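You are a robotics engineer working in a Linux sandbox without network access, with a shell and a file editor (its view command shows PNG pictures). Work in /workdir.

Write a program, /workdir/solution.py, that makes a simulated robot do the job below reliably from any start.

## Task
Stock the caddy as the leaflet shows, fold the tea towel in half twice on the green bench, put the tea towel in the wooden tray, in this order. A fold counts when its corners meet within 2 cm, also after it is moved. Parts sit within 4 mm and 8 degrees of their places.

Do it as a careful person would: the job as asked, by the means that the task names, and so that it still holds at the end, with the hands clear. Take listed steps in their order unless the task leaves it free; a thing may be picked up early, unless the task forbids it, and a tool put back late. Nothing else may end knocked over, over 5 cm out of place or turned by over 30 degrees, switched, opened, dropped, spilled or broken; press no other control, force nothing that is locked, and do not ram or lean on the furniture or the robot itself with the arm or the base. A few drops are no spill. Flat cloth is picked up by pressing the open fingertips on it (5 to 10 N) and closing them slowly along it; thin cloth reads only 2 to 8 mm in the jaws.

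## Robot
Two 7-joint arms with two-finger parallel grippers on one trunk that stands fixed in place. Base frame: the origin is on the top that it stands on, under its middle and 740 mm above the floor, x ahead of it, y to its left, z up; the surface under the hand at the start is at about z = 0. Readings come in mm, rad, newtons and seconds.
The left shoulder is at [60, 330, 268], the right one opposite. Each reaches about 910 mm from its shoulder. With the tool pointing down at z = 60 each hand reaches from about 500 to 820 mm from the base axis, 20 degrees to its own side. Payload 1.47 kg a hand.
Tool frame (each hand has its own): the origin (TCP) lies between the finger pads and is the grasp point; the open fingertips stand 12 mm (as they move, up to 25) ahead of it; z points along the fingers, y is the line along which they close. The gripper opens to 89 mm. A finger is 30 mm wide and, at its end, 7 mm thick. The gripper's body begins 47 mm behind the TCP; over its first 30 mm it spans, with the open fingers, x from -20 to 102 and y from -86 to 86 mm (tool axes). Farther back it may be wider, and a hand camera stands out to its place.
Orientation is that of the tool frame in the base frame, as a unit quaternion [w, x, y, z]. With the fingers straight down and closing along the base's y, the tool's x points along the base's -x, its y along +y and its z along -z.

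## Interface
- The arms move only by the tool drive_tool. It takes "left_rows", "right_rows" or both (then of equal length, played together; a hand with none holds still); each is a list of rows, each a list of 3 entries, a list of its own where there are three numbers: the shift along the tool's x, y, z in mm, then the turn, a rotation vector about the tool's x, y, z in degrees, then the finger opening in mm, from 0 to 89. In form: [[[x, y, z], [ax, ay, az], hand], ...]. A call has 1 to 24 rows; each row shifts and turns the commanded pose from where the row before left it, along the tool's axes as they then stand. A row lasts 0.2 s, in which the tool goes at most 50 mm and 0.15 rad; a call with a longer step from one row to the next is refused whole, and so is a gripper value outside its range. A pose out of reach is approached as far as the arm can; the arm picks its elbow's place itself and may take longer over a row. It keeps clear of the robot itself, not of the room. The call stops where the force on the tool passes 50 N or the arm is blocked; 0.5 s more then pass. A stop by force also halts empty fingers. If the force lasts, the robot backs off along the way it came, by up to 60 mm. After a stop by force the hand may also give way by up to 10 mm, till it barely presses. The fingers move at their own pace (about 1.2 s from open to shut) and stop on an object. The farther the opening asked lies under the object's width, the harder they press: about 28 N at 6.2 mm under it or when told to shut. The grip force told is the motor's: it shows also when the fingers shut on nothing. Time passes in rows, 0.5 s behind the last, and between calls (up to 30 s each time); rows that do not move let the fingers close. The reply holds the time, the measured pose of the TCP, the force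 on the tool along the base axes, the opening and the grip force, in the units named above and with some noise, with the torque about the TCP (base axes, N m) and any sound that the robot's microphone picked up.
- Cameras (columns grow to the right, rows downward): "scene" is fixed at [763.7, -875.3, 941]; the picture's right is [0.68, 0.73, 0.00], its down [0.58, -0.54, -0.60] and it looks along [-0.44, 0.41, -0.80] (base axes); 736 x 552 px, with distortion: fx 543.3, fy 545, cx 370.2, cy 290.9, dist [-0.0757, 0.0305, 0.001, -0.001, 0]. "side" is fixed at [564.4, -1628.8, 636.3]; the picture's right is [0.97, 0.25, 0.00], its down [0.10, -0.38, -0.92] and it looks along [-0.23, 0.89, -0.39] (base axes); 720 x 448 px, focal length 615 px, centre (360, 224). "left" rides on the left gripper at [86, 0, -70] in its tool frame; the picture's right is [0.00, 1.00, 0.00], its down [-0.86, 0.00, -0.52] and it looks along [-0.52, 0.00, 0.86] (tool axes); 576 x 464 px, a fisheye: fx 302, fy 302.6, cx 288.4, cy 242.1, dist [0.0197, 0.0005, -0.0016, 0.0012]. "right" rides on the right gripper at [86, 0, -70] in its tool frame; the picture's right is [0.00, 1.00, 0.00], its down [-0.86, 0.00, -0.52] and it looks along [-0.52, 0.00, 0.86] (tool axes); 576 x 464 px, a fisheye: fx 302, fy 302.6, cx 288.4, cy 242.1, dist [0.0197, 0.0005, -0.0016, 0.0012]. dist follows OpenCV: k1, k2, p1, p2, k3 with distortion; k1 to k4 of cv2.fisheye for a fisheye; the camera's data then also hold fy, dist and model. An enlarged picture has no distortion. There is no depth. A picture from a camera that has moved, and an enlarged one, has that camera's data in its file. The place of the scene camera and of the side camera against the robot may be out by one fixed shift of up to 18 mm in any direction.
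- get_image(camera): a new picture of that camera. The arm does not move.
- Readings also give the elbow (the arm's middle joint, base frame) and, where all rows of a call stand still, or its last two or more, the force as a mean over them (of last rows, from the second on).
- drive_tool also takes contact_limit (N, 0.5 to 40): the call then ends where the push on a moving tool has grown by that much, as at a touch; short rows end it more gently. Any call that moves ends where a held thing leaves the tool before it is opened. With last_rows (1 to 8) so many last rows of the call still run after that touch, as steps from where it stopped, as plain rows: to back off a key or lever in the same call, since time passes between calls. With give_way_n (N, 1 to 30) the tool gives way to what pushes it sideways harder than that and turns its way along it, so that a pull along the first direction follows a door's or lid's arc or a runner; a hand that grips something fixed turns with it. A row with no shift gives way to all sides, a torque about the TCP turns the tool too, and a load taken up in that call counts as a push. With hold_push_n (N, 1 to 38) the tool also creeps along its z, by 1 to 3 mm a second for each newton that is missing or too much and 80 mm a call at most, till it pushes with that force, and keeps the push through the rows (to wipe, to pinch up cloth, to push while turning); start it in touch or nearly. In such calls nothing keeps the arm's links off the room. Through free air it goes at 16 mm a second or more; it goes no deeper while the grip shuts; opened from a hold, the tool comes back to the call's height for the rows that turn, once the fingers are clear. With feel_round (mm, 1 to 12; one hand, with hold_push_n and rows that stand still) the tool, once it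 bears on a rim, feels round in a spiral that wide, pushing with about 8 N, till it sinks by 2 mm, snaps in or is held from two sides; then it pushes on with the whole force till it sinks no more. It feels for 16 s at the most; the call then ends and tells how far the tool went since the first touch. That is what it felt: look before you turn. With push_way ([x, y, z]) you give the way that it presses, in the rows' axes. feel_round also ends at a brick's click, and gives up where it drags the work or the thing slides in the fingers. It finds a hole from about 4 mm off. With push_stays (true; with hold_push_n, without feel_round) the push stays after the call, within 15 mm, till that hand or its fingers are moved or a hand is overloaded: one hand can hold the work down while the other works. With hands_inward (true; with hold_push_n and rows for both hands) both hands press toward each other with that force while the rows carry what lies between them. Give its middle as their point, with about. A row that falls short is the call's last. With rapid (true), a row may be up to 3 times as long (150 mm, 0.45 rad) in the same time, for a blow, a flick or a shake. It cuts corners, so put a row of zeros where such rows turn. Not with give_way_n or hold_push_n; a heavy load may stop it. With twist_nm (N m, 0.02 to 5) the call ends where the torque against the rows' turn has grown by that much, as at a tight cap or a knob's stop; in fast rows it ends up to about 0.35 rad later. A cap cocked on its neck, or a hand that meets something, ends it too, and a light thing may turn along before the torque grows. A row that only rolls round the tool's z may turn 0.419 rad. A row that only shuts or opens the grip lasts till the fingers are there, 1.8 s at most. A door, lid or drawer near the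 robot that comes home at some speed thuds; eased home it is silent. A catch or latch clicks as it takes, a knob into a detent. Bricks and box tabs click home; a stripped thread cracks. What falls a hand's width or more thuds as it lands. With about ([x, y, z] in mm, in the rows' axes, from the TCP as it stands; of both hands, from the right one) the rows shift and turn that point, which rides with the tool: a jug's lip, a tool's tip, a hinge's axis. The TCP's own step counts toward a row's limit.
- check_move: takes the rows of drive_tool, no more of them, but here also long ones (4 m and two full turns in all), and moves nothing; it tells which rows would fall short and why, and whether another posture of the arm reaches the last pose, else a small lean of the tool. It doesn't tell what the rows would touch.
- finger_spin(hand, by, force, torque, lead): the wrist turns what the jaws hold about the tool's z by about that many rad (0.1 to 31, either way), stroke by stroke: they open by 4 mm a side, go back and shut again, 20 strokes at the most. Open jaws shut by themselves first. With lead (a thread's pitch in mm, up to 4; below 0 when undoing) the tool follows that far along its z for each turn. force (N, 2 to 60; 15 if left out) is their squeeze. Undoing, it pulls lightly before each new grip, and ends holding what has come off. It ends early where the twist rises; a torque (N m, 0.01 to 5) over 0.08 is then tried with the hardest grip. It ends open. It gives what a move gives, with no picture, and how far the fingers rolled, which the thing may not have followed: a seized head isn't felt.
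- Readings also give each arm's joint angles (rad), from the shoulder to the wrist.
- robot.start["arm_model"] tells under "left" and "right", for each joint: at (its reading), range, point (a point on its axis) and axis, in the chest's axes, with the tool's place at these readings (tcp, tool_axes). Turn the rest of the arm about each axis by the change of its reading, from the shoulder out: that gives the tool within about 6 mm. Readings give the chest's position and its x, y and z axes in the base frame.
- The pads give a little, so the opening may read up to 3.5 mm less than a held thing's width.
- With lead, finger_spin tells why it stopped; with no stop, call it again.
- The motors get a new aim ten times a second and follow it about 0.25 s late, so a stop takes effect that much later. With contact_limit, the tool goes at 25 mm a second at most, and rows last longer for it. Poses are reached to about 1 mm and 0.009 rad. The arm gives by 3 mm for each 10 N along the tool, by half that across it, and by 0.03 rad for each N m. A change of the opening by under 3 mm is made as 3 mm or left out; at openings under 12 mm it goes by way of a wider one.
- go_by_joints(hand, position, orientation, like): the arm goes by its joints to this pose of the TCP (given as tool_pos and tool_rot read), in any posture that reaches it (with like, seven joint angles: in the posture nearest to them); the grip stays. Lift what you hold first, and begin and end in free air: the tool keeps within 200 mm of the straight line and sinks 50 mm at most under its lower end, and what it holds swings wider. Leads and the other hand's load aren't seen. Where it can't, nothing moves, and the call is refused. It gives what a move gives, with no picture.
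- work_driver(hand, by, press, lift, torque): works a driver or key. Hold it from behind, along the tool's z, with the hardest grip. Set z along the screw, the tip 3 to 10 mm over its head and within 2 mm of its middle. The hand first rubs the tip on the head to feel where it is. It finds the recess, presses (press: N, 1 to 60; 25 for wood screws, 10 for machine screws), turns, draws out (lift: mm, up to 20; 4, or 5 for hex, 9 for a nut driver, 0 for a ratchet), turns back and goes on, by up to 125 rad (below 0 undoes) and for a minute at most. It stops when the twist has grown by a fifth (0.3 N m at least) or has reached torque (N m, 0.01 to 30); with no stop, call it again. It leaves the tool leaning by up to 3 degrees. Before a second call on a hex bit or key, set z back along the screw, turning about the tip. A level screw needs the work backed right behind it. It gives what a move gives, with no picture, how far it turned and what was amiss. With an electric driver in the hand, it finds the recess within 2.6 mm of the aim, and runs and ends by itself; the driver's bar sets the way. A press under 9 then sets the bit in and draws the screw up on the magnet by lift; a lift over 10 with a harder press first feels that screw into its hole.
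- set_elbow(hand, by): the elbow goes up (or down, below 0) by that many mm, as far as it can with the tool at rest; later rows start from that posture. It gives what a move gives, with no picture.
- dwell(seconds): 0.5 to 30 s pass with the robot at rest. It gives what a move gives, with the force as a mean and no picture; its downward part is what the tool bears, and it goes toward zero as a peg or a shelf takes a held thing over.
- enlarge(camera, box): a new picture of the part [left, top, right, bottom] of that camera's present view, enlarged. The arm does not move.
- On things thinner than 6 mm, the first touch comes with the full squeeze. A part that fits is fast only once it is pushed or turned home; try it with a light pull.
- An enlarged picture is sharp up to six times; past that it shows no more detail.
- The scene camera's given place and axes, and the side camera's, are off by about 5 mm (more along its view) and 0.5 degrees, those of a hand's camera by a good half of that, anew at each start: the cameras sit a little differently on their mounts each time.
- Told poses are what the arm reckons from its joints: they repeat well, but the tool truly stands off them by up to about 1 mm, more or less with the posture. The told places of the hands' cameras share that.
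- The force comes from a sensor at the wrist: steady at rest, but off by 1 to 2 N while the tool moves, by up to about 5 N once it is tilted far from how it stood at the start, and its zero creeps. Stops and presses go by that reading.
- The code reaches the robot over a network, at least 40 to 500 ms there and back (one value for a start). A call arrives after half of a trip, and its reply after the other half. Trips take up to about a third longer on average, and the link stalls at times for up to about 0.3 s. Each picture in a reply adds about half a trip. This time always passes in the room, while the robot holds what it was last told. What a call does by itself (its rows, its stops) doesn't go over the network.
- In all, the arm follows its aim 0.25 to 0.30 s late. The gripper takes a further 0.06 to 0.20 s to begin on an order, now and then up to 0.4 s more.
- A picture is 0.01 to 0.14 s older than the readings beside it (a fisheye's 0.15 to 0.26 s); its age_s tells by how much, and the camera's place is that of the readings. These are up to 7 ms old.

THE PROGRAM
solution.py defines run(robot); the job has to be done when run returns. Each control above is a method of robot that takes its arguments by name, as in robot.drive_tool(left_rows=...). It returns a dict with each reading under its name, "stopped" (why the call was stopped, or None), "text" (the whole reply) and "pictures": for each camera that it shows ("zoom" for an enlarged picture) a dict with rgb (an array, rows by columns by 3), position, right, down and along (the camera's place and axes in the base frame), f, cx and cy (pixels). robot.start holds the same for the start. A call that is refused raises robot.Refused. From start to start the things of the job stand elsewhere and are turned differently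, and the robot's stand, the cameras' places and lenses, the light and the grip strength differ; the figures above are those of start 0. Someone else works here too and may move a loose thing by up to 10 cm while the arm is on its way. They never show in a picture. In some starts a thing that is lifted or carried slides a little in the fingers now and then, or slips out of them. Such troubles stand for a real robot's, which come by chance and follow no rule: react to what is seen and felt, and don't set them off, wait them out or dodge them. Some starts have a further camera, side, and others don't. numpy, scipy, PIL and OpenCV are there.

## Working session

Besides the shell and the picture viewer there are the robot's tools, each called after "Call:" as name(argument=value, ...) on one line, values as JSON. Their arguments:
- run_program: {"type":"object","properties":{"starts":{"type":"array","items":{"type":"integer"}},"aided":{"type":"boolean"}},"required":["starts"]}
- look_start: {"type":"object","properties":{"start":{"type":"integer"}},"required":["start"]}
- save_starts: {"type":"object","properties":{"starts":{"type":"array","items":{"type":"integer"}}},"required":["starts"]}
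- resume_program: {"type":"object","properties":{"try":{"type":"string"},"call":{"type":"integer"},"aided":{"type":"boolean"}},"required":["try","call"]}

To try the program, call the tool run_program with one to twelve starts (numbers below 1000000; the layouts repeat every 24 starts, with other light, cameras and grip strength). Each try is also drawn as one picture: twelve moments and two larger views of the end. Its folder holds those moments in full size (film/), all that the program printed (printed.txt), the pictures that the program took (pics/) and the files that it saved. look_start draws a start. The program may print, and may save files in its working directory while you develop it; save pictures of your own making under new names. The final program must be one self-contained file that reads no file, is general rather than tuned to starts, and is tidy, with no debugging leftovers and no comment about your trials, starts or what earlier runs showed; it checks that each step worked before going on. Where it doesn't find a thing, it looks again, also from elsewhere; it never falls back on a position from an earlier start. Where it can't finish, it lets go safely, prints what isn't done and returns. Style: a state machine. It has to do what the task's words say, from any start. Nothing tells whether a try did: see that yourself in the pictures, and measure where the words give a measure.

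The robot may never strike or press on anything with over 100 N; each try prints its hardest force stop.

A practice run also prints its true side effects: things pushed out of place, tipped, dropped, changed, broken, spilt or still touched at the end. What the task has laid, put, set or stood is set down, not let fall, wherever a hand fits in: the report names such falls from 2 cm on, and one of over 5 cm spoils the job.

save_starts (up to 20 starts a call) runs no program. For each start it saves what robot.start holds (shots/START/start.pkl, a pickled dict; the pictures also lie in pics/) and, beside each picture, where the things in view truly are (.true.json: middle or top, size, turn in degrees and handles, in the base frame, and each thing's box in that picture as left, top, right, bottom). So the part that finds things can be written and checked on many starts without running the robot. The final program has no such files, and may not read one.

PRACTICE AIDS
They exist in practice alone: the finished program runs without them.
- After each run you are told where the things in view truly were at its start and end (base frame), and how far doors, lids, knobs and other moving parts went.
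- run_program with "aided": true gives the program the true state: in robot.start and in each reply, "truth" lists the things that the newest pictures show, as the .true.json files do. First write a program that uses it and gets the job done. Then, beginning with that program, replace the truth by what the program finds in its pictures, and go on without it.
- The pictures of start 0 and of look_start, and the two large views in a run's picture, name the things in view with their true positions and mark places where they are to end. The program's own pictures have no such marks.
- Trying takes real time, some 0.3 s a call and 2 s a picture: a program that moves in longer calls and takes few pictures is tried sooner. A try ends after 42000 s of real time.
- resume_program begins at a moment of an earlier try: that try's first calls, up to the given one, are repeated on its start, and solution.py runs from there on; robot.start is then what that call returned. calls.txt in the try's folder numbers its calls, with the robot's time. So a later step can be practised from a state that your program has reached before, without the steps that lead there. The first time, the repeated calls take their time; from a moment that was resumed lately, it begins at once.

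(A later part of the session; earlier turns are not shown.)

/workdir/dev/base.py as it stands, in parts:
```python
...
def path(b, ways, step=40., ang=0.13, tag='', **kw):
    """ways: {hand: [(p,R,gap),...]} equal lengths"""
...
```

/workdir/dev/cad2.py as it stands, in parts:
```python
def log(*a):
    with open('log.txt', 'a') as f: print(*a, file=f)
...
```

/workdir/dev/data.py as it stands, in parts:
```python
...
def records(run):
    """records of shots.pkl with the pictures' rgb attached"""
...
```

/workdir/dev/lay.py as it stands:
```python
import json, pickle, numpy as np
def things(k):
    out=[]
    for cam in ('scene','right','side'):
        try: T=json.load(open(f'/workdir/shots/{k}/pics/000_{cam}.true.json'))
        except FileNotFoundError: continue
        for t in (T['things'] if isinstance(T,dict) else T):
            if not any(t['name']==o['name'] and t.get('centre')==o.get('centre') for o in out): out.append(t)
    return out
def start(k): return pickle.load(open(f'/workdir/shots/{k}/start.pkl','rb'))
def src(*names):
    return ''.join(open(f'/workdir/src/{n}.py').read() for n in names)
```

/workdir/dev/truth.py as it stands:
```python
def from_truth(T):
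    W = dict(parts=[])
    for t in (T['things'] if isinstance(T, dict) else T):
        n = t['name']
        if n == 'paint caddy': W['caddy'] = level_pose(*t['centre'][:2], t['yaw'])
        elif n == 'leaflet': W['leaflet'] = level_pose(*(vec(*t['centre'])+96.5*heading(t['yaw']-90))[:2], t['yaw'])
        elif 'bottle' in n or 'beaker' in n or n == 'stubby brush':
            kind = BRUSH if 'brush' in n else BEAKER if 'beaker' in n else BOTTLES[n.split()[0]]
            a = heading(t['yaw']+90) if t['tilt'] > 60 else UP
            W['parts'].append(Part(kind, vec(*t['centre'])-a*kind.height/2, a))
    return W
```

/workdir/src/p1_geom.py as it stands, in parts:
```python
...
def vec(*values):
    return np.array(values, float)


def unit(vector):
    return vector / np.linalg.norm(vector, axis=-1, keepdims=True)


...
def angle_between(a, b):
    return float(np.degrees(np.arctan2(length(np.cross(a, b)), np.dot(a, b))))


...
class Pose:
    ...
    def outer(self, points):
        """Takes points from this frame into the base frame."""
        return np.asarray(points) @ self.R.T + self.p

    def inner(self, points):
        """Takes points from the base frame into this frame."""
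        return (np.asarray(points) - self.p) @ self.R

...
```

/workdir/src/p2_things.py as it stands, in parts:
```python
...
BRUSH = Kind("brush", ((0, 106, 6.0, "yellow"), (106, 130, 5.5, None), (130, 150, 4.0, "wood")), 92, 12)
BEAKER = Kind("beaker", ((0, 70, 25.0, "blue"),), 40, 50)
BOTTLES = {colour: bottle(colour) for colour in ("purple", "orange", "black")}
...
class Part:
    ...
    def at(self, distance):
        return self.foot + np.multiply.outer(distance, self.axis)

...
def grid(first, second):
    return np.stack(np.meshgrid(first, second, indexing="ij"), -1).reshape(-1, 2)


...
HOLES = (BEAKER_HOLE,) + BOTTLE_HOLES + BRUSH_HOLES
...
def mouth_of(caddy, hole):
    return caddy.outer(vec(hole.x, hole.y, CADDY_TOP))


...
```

View /workdir/tmp/a.png

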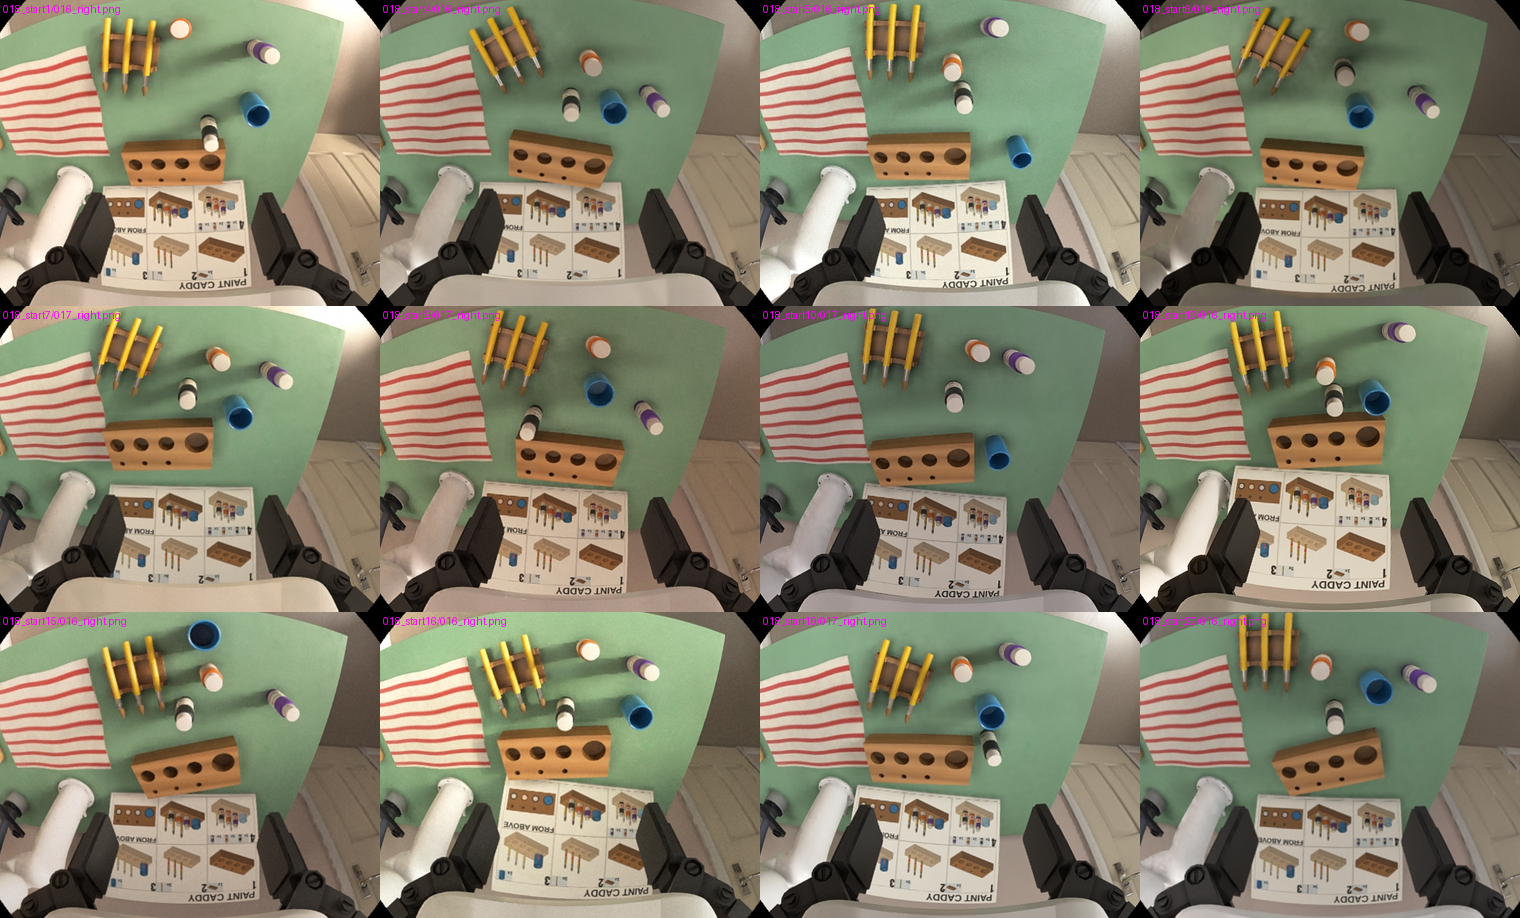

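```bash
cd /workdir; cat > src/p5_pic.py <<'E'


# ------------------------------------------------------------------------------------ pictures

class Picture:
    """A picture with its camera. The correction is the camera's true pose within its told one."""

    def __init__(self, data):
        self.data, self.rgb = data, data["rgb"].astype(np.float32)
        self.camera = Pose(vec(*data["position"]), np.column_stack([data["right"], data["down"], data["along"]]))
        self.focal, self.centre = vec(data["f"], data.get("fy", data["f"])), vec(data["cx"], data["cy"])

    def project(self, points):
        x, y, z = np.moveaxis(self.camera.inner(points), -1, 0)
        model, k = self.data.get("model"), self.data.get("dist")
        if model == "fisheye":
            radius = np.maximum(np.hypot(x, y), 1e-9)
            angle = np.arctan2(radius, z)
            scale = angle * np.polyval([*k[::-1], 1], angle ** 2) / radius
            x, y = x * scale, y * scale
        else:
            x, y = x / np.maximum(z, 1e-3), y / np.maximum(z, 1e-3)
            if model:
                square = np.minimum(x * x + y * y, 2)
                scale = np.polyval([k[4], k[1], k[0], 1], square)
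                x, y = (x * scale + 2 * k[2] * x * y + k[3] * (square + 2 * x * x),
                        y * scale + k[2] * (square + 2 * y * y) + 2 * k[3] * x * y)
        return np.stack([x, y], -1) * self.focal + self.centre
E
cat > tmp/col.py <<'E'
import sys; sys.path.insert(0,'/workdir/dev')
from lay import *; from data import *
exec(src('p0_head','p1_geom','p2_things','p3_plan','p5_pic')); exec(open('/workdir/dev/truth.py').read())
import collections
S=collections.defaultdict(list); B=[]
def samp(P,pts):
    uv=P.project(pts).round().astype(int); h,w=P.rgb.shape[:2]; ok=(uv>=0).all(1)&(uv[:,0]<w)&(uv[:,1]<h); uv=uv[ok]
    return cv2.GaussianBlur(P.rgb,(0,0),.7)[uv[:,1],uv[:,0]]
for k in sorted(RUNS):
    R=records(RUNS[k]); W=from_truth(things(k))
    for n,r in enumerate(R):
        if not (n<4 or r['tag'] in('pre',)): continue
        P=Picture(rgb(r['pics'][0])); l=np.log(P.rgb+8); a=l[...,0]-l[...,1]; b=l[...,2]-l[...,1]
        g=(a<-.12)&(b<-.08)&(l[...,1]>3.5); bench=np.median(P.rgb[g],0); B.append((k,r['tag'],*bench))
        parts=W['parts'] if n<4 else [Part(BRUSH if r['kind']=='brush' else BEAKER if r['kind']=='beaker' else BOTTLES[r['kind'].split()[0]],r['foot'],r['axis'])]
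        if n>=4 and (r['kind']=='beaker' and k==15): continue
        def add(name,pts):
            c=samp(P,pts)
            if len(c): S[name].append(np.c_[c,np.tile(bench,(len(c),1))])
        for p in parts:
            v=P.camera.p-p.middle; u=unit(v-(v@p.axis)*p.axis); w=np.cross(p.axis,u)
            if angle_between(v,p.axis)<15: continue
            for s0,s1,rad,col in p.kind.bands:
                if col is None: continue
                m=min(9,(s1-s0)*.4); ss,an=grid(np.linspace(s0+m,s1-m,5),np.linspace(-.6,.6,5)*(.3 if p.kind is BRUSH else 1)).T
                add(col if col!='wood' else 'bristle',p.at(ss)+rad*(np.outer(np.cos(an),u)+np.outer(np.sin(an),w)))
        if n<4:
            c=W['caddy']; add('wood',c.outer(np.c_[grid(np.linspace(-110,110,15),[12,50]),np.full(30,45)])); add('hole',np.array([mouth_of(c,h)+d for h in HOLES[:4] for d in ([5,0,0],[-5,0,0],[0,5,0],[0,-5,0])]))
            add('green',np.c_[grid(np.linspace(200,500,12),[-930,-900,-500]),np.zeros(36)]); add('towel',np.c_[grid(np.linspace(180,420,30),[-460,-420]),np.zeros(60)])
for b in B:
    if b[1]=='home': print(b[0],np.round(b[2:]),np.log(np.array(b[2:])/b[3]).round(2))
pickle.dump({k:np.vstack(v) for k,v in S.items()},open('/workdir/tmp/col.pkl','wb'))
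from PIL import Image, ImageDraw
im=Image.new('RGB',(1400,700),'white'); d=ImageDraw.Draw(im)
C=dict(yellow='gold',bristle='tan',blue='blue',purple='purple',orange='orange',black='black',white='gray',wood='brown',hole='cyan',green='green',towel='red')
for name,v in S.items():
    v=np.vstack(v); l=np.log(v[:,:3]+8); lb=np.log(v[:,3:]+8); a=l[:,0]-l[:,1]-(lb[:,0]-lb[:,1])-.33; b=l[:,2]-l[:,1]-(lb[:,2]-lb[:,1])-.27; L=l.max(1)-lb[:,1]
    for x,y,z in zip(a,b,L): d.point((350+x*220,300-y*170),fill=C[name]); d.point((1050+x*220,200-z*200),fill=C[name])
    print(name,len(v),*[np.percentile(x,[5,25,50,75,95]).round(2) for x in (a,b,L)])
im.save('/workdir/tmp/a.png')
E
python3 tmp/col.py
```

```text
1 [142. 168. 127.] [-0.17  0.   -0.28]
4 [110. 133. 103.] [-0.19  0.   -0.26]
5 [127. 161. 128.] [-0.24  0.   -0.23]
6 [105. 126.  96.] [-0.18  0.   -0.27]
7 [126. 153. 117.] [-0.19  0.   -0.27]
9 [109. 126.  94.] [-0.14  0.   -0.29]
10 [ 98. 120.  97.] [-0.2   0.   -0.21]
13 [116. 142. 107.] [-0.2   0.   -0.28]
15 [128. 152. 116.] [-0.17  0.   -0.27]
16 [144. 174. 128.] [-0.19  0.   -0.31]
19 [123. 154. 123.] [-0.22  0.   -0.22]
20 [101. 126. 102.] [-0.22  0.   -0.21]
blue 1249 [-0.79 -0.69 -0.61 -0.51 -0.42] [-0.16 -0.04  0.06  0.13  0.21] [-0.68 -0.5  -0.37 -0.17  0.14]
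purple 2392 [-0.22 -0.07  0.05  0.23  0.29] [-0.18 -0.05  0.27  0.51  0.6 ] [-0.83 -0.54 -0.38 -0.22  0.04]
white 6761 [-0.15 -0.1  -0.08 -0.05  0.02] [-0.26 -0.21 -0.17 -0.14 -0.05] [-0.4  -0.1   0.05  0.23  0.41]
orange 1650 [-0.1   0.03  0.34  0.49  0.53] [-1.22 -1.02 -0.71 -0.34 -0.18] [-0.45 -0.23 -0.04  0.14  0.36]
black 2700 [-0.32 -0.24 -0.18 -0.12 -0.06] [-0.32 -0.26 -0.22 -0.18 -0.12] [-1.24 -1.03 -0.83 -0.47  0.06]
yellow 3696 [-0.1   0.03  0.08  0.11  0.14] [-1.61 -1.29 -1.1  -0.91 -0.5 ] [-0.06  0.28  0.39  0.47  0.54]
bristle 4450 [-0.15  0.03  0.09  0.12  0.17] [-0.5  -0.45 -0.43 -0.39 -0.2 ] [-0.52 -0.23 -0.08  0.05  0.25]
wood 1440 [0.09 0.15 0.18 0.19 0.21] [-0.49 -0.46 -0.44 -0.41 -0.35] [0.05 0.14 0.18 0.23 0.3 ]
hole 768 [0.05 0.14 0.22 0.3  0.36] [-0.69 -0.6  -0.46 -0.32 -0.22] [-1.15 -0.96 -0.8  -0.6  -0.35]
green 1606 [-0.35 -0.34 -0.33 -0.31 -0.06] [-0.29 -0.27 -0.26 -0.25 -0.21] [-0.27  0.    0.06  0.11  0.23]
towel 2876 [-0.11 -0.08 -0.05  0.3   0.68] [-0.16 -0.15 -0.14 -0.13 -0.11] [0.14 0.27 0.35 0.42 0.51]
```

View /workdir/tmp/a.png

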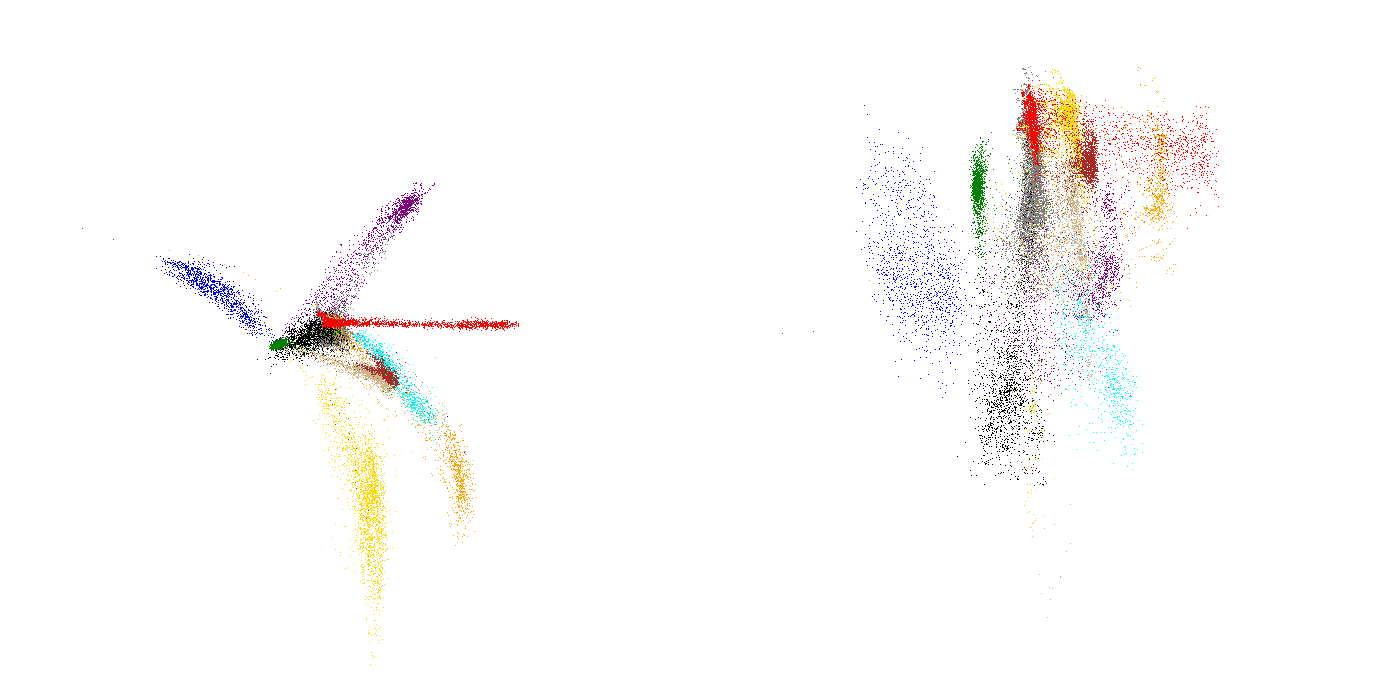

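```bash
cd /workdir && ls -la . src dev tmp && wc -l src/*
```

```text
.:
total 76
drwxr-xr-x  9 agent agent  4096 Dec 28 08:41 .
drwxr-xr-x 22 root  root   4096 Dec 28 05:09 ..
drwxr-xr-x  2 agent agent  4096 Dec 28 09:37 dev
drwxr-xr-x  2 agent agent  4096 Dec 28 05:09 pics
drwxr-xr-x 58 agent agent  4096 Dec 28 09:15 runs
drwxr-xr-x 30 agent agent  4096 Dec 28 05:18 shots
-rw-r--r--  1 agent agent 29239 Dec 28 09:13 solution.py
drwxr-xr-x  2 agent agent  4096 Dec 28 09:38 src
drwxr-xr-x  3 agent agent  4096 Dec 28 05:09 start0
drwxr-xr-x  2 agent agent  4096 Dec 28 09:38 tmp

dev:
total 116
drwxr-xr-x 2 agent agent 4096 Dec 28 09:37 .
drwxr-xr-x 9 agent agent 4096 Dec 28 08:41 ..
-rw-r--r-- 1 agent agent 7743 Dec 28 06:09 base.py
-rw-r--r-- 1 agent agent 5383 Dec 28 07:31 base2.py
-rw-r--r-- 1 agent agent 5532 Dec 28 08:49 cad1.py
-rw-r--r-- 1 agent agent 7224 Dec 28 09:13 cad2.py
-rw-r--r-- 1 agent agent  801 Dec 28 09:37 data.py
-rw-r--r-- 1 agent agent 3314 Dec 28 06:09 exp3.py
-rw-r--r-- 1 agent agent 3360 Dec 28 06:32 exp4.py
-rw-r--r-- 1 agent agent 5431 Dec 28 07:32 exp5.py
-rw-r--r-- 1 agent agent 5107 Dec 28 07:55 exp6.py
-rw-r--r-- 1 agent agent 1379 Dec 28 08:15 exp7.py
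-rw-r--r-- 1 agent agent 1633 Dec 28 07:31 kin.py
-rwxr-xr-x 1 agent agent  244 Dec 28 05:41 last.sh
-rw-r--r-- 1 agent agent  573 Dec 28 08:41 lay.py
-rwxr-xr-x 1 agent agent  236 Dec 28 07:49 logs.sh
-rwxr-xr-x 1 agent agent  121 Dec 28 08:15 mk.sh
-rwxr-xr-x 1 agent agent  147 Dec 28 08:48 mk2.sh
-rw-r--r-- 1 agent agent 3669 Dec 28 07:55 mock.py
-rw-r--r-- 1 agent agent 2204 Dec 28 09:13 mock2.py
-rwxr-xr-x 1 agent agent  716 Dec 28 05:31 mont.py
-rw-r--r-- 1 agent agent  643 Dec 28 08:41 truth.py
-rw-r--r-- 1 agent agent  992 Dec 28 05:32 util.py

src:
total 40
drwxr-xr-x 2 agent agent  4096 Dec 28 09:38 .
drwxr-xr-x 9 agent agent  4096 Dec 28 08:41 ..
-rw-r--r-- 1 agent agent   538 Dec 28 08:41 p0_head.py
-rw-r--r-- 1 agent agent  4046 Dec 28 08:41 p1_geom.py
-rw-r--r-- 1 agent agent  3559 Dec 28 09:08 p2_things.py
-rw-r--r-- 1 agent agent 10767 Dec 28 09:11 p3_plan.py
-rw-r--r-- 1 agent agent  2462 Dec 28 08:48 p4_move.py
-rw-r--r-- 1 agent agent  1388 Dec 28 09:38 p5_pic.py

tmp:
total 17348
drwxr-xr-x 2 agent agent    4096 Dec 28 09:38 .
drwxr-xr-x 9 agent agent    4096 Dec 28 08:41 ..
-rw-r--r-- 1 agent agent   51235 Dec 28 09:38 a.png
-rw-r--r-- 1 agent agent     850 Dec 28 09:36 an.py
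-rw-r--r-- 1 agent agent 1879218 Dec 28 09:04 b.png
-rw-r--r-- 1 agent agent 1780101 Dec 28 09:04 c.png
-rw-r--r-- 1 agent agent  710783 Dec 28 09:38 col.pkl
-rw-r--r-- 1 agent agent    2895 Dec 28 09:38 col.py
-rw-r--r-- 1 agent agent    1219 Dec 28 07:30 fit.py
-rw-r--r-- 1 agent agent     260 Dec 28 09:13 fix.py
-rw-r--r-- 1 agent agent   11975 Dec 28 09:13 log.txt
-rw-r--r-- 1 agent agent    1388 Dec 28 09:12 o0
-rw-r--r-- 1 agent agent    1404 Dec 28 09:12 o1
-rw-r--r-- 1 agent agent    1771 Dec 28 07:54 opt1.py
-rw-r--r-- 1 agent agent 3280742 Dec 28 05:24 scenes0.png
-rw-r--r-- 1 agent agent 3202232 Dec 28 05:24 scenes12.png
-rw-r--r-- 1 agent agent 3312131 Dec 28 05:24 scenes18.png
-rw-r--r-- 1 agent agent 3444234 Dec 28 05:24 scenes6.png
-rw-r--r-- 1 agent agent   26231 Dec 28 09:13 shots.pkl
-rw-r--r-- 1 agent agent    2234 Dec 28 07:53 swivel.py
-rw-r--r-- 1 agent agent    1811 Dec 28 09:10 t.py
-rw-r--r-- 1 agent agent    1283 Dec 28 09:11 t2.py
-rw-r--r-- 1 agent agent    1575 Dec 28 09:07 t3.py
   21 src/p0_head.py
  125 src/p1_geom.py
  114 src/p2_things.py
  215 src/p3_plan.py
   55 src/p4_move.py
   28 src/p5_pic.py
  558 total
```

```bash
cd /workdir && cat src/p0_head.py src/p1_geom.py src/p2_things.py
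```

```text
"""Stocks the paint caddy, folds the tea towel in half twice and lays it in the wooden tray.

Lengths are in mm and angles in degrees, in the base frame, unless said otherwise.
"""
import itertools
from dataclasses import dataclass

import cv2
import numpy as np
from scipy import ndimage
from scipy.optimize import least_squares
from scipy.spatial.transform import Rotation

HANDS = ("left", "right")
UP = np.array([0.0, 0.0, 1.0])


class Trouble(Exception):
    """A step did not work out; the message says what was seen or felt."""


# ------------------------------------------------------------------------------------ geometry

def vec(*values):
    return np.array(values, float)


def unit(vector):
    return vector / np.linalg.norm(vector, axis=-1, keepdims=True)


def length(vector):
    return float(np.linalg.norm(vector))


def heading(angle):
    """The level unit vector at this angle from the base's x."""
    return vec(np.cos(np.radians(angle)), np.sin(np.radians(angle)), 0)


def angle_of(vector):
    return float(np.degrees(np.arctan2(vector[1], vector[0])))


def angle_between(a, b):
    return float(np.degrees(np.arctan2(length(np.cross(a, b)), np.dot(a, b))))


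def wrapped(angle):
    return (angle + 180) % 360 - 180


def rotation(vector):
    """The matrix of a rotation vector (rad)."""
    return cv2.Rodrigues(np.asarray(vector, float))[0]


def turn_of(matrix):
    """The rotation vector (rad) of a matrix."""
    return Rotation.from_matrix(matrix).as_rotvec()


def swing(start, end):
    """The least rotation vector (rad) that takes one direction into another."""
    normal = np.cross(start, end)
    return normal / max(length(normal), 1e-12) * np.radians(angle_between(start, end))


def across(axis):
    """Two unit vectors square to the axis and to each other."""
    first = unit(np.cross(axis, np.eye(3)[np.argmin(np.abs(axis))]))
    return first, np.cross(axis, first)


def hanging(camera_side, lean=0.0, toward=0.0):
    """Tool axes, fingers down, with the camera on one side and the wrist leaning to a heading."""
    side = heading(camera_side)
    upright = np.column_stack([side, np.cross(-UP, side), -UP])
    return rotation(np.radians(lean) * np.cross(UP, heading(toward))) @ upright


def fingertip(opening):
    """How far the fingertips stand ahead of the TCP; they swing on links as they close."""
    return float(np.sqrt(55.0 ** 2 - (opening / 2 - 8.2) ** 2) - 30)


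@dataclass(frozen=True)
class Pose:
    p: np.ndarray
    R: np.ndarray

    def outer(self, points):
        """Takes points from this frame into the base frame."""
        return np.asarray(points) @ self.R.T + self.p

    def inner(self, points):
        """Takes points from the base frame into this frame."""
        return (np.asarray(points) - self.p) @ self.R

    def moved(self, shift):
        return Pose(self.p + shift, self.R)

    def raised(self, height):
        return self.moved(height * UP)

    def backed(self, distance):
        return self.moved(-distance * self.R[:, 2])


def fingertips_at(point, axes, opening):
    """The tool pose that has the middle between the fingertips at this point."""
    return Pose(np.asarray(point, float), axes).backed(fingertip(opening))


def split_axes(axes):
    """Tool axes as a lean (rotation vector) and the camera's side before leaning."""
    lean = swing(-UP, axes[:, 2])
    return lean, angle_of(rotation(-lean) @ axes[:, 0])


def blend(start, end, shares, long_way=False):
    """Poses between two poses: lean and roll change evenly, the roll by the short or long way."""
    (lean0, side0), (lean1, side1) = split_axes(start.R), split_axes(end.R)
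    roll = wrapped(side1 - side0)
    if long_way:
        roll -= 360 * np.sign(roll)
    return [Pose(start.p + s * (end.p - start.p), rotation(lean0 + s * (lean1 - lean0)) @ hanging(side0 + s * roll))
            for s in shares]


def rows_needed(start, end, step, turn=0.12):
    """How many rows the way between two poses takes, at a step (mm) and a turn (rad) a row."""
    (lean0, side0), (lean1, side1) = split_axes(start.R), split_axes(end.R)
    angle = np.hypot(length(lean1 - lean0), np.radians(wrapped(side1 - side0)))
    return max(1, int(np.ceil(max(length(end.p - start.p) / step, angle / turn))))


def stepped(poses, step=40.0):
    """The poses, one a row, that lead through the given ones; the first is left out."""
    rows = []
    for start, end in zip(poses, poses[1:]):
        count = rows_needed(start, end, step)
        rows += blend(start, end, np.arange(1, count + 1) / count)
    return rows


# -------------------------------------------------------------------------------------- things

@dataclass(frozen=True)
class Kind:
    """A round part, as bands (from, to, radius, colour) from the end that goes into the caddy."""
    name: str
    bands: tuple
    grip: float         # where the fingertips reach down to when it stands
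    width: float        # what the fingers close on there

    @property
    def radius(self):
        return self.bands[0][2]

    @property
    def height(self):
        return self.bands[-1][1]

    @property
    def colour(self):
        return self.bands[0][3]


def bottle(colour):
    return Kind(f"{colour} bottle", ((0, 20, 16.5, colour), (20, 55, 16.5, "white"),
                                     (55, 80, 16.5, colour), (80, 100, 12.5, "white")), 83, 25)


BRUSH = Kind("brush", ((0, 106, 6.0, "yellow"), (106, 130, 5.5, None), (130, 150, 4.0, "wood")), 92, 12)
BEAKER = Kind("beaker", ((0, 70, 25.0, "blue"),), 40, 50)
BOTTLES = {colour: bottle(colour) for colour in ("purple", "orange", "black")}


@dataclass(frozen=True)
class Part:
    kind: Kind
    foot: np.ndarray
    axis: np.ndarray

    def at(self, distance):
        return self.foot + np.multiply.outer(distance, self.axis)

    @property
    def middle(self):
        return self.at(self.kind.height / 2)

    @property
    def lean(self):
        return angle_between(self.axis, UP)

    def relative_to(self, pose):
        return Part(self.kind, pose.inner(self.foot), self.axis @ pose.R)

    def carried_by(self, pose):
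        return Part(self.kind, pose.outer(self.foot), pose.R @ self.axis)

    def skin(self):
        """Points spread over the part's surface."""
        first, second = across(self.axis)
        rings = []
        for start, end, radius, _ in self.kind.bands:
            angles = np.linspace(0, 2 * np.pi, max(6, int(radius)), endpoint=False)
            ring = radius * (np.outer(np.cos(angles), first) + np.outer(np.sin(angles), second))
            rings += [self.at(s) + ring for s in np.linspace(start, end, int((end - start) / 10) + 2)]
        return np.vstack(rings + [self.at(self.kind.height)])


def grid(first, second):
    return np.stack(np.meshgrid(first, second, indexing="ij"), -1).reshape(-1, 2)


def level_pose(x, y, angle):
    return Pose(vec(x, y, 0), rotation(np.radians(angle) * UP))


@dataclass(frozen=True)
class Hole:
    """A hole in the caddy's frame, whose x runs along the caddy, away from the beaker's hole."""
    x: float
    y: float
    radius: float
    floor: float


CADDY_SIZE = (240.0, 112.0)
CADDY_TOP = 45.0
BEAKER_HOLE = Hole(-85, -18, 25.5, 20)
BOTTLE_HOLES = tuple(Hole(x, -18, 17.1, 20) for x in (-20, 36, 92))
BRUSH_HOLES = tuple(Hole(x, 34, 6.5, 8) for x in (-20, 36, 92))
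HOLES = (BEAKER_HOLE,) + BOTTLE_HOLES + BRUSH_HOLES

# The leaflet's frame lies in the middle of its lower edge, with x along it and y to the back.
LEAFLET_WIDTH = 420.0
LEAFLET_SLOPE = vec(0, 193, 265)


def mouth_of(caddy, hole):
    return caddy.outer(vec(hole.x, hole.y, CADDY_TOP))


def seated(kind, caddy, hole):
    return Part(kind, caddy.outer(vec(hole.x, hole.y, hole.floor)), UP)


def caddy_skin(caddy):
    top = grid(np.linspace(-0.5, 0.5, 21), np.linspace(-0.5, 0.5, 10)) * CADDY_SIZE
    return caddy.outer(np.column_stack([top, np.full(len(top), CADDY_TOP)]))


def leaflet_skin(leaflet):
    board = grid(np.linspace(-0.5, 0.5, 22), np.linspace(0, 1, 17))
    return leaflet.outer(np.outer(board[:, 0], (LEAFLET_WIDTH, 0, 0)) + np.outer(board[:, 1], LEAFLET_SLOPE))
```

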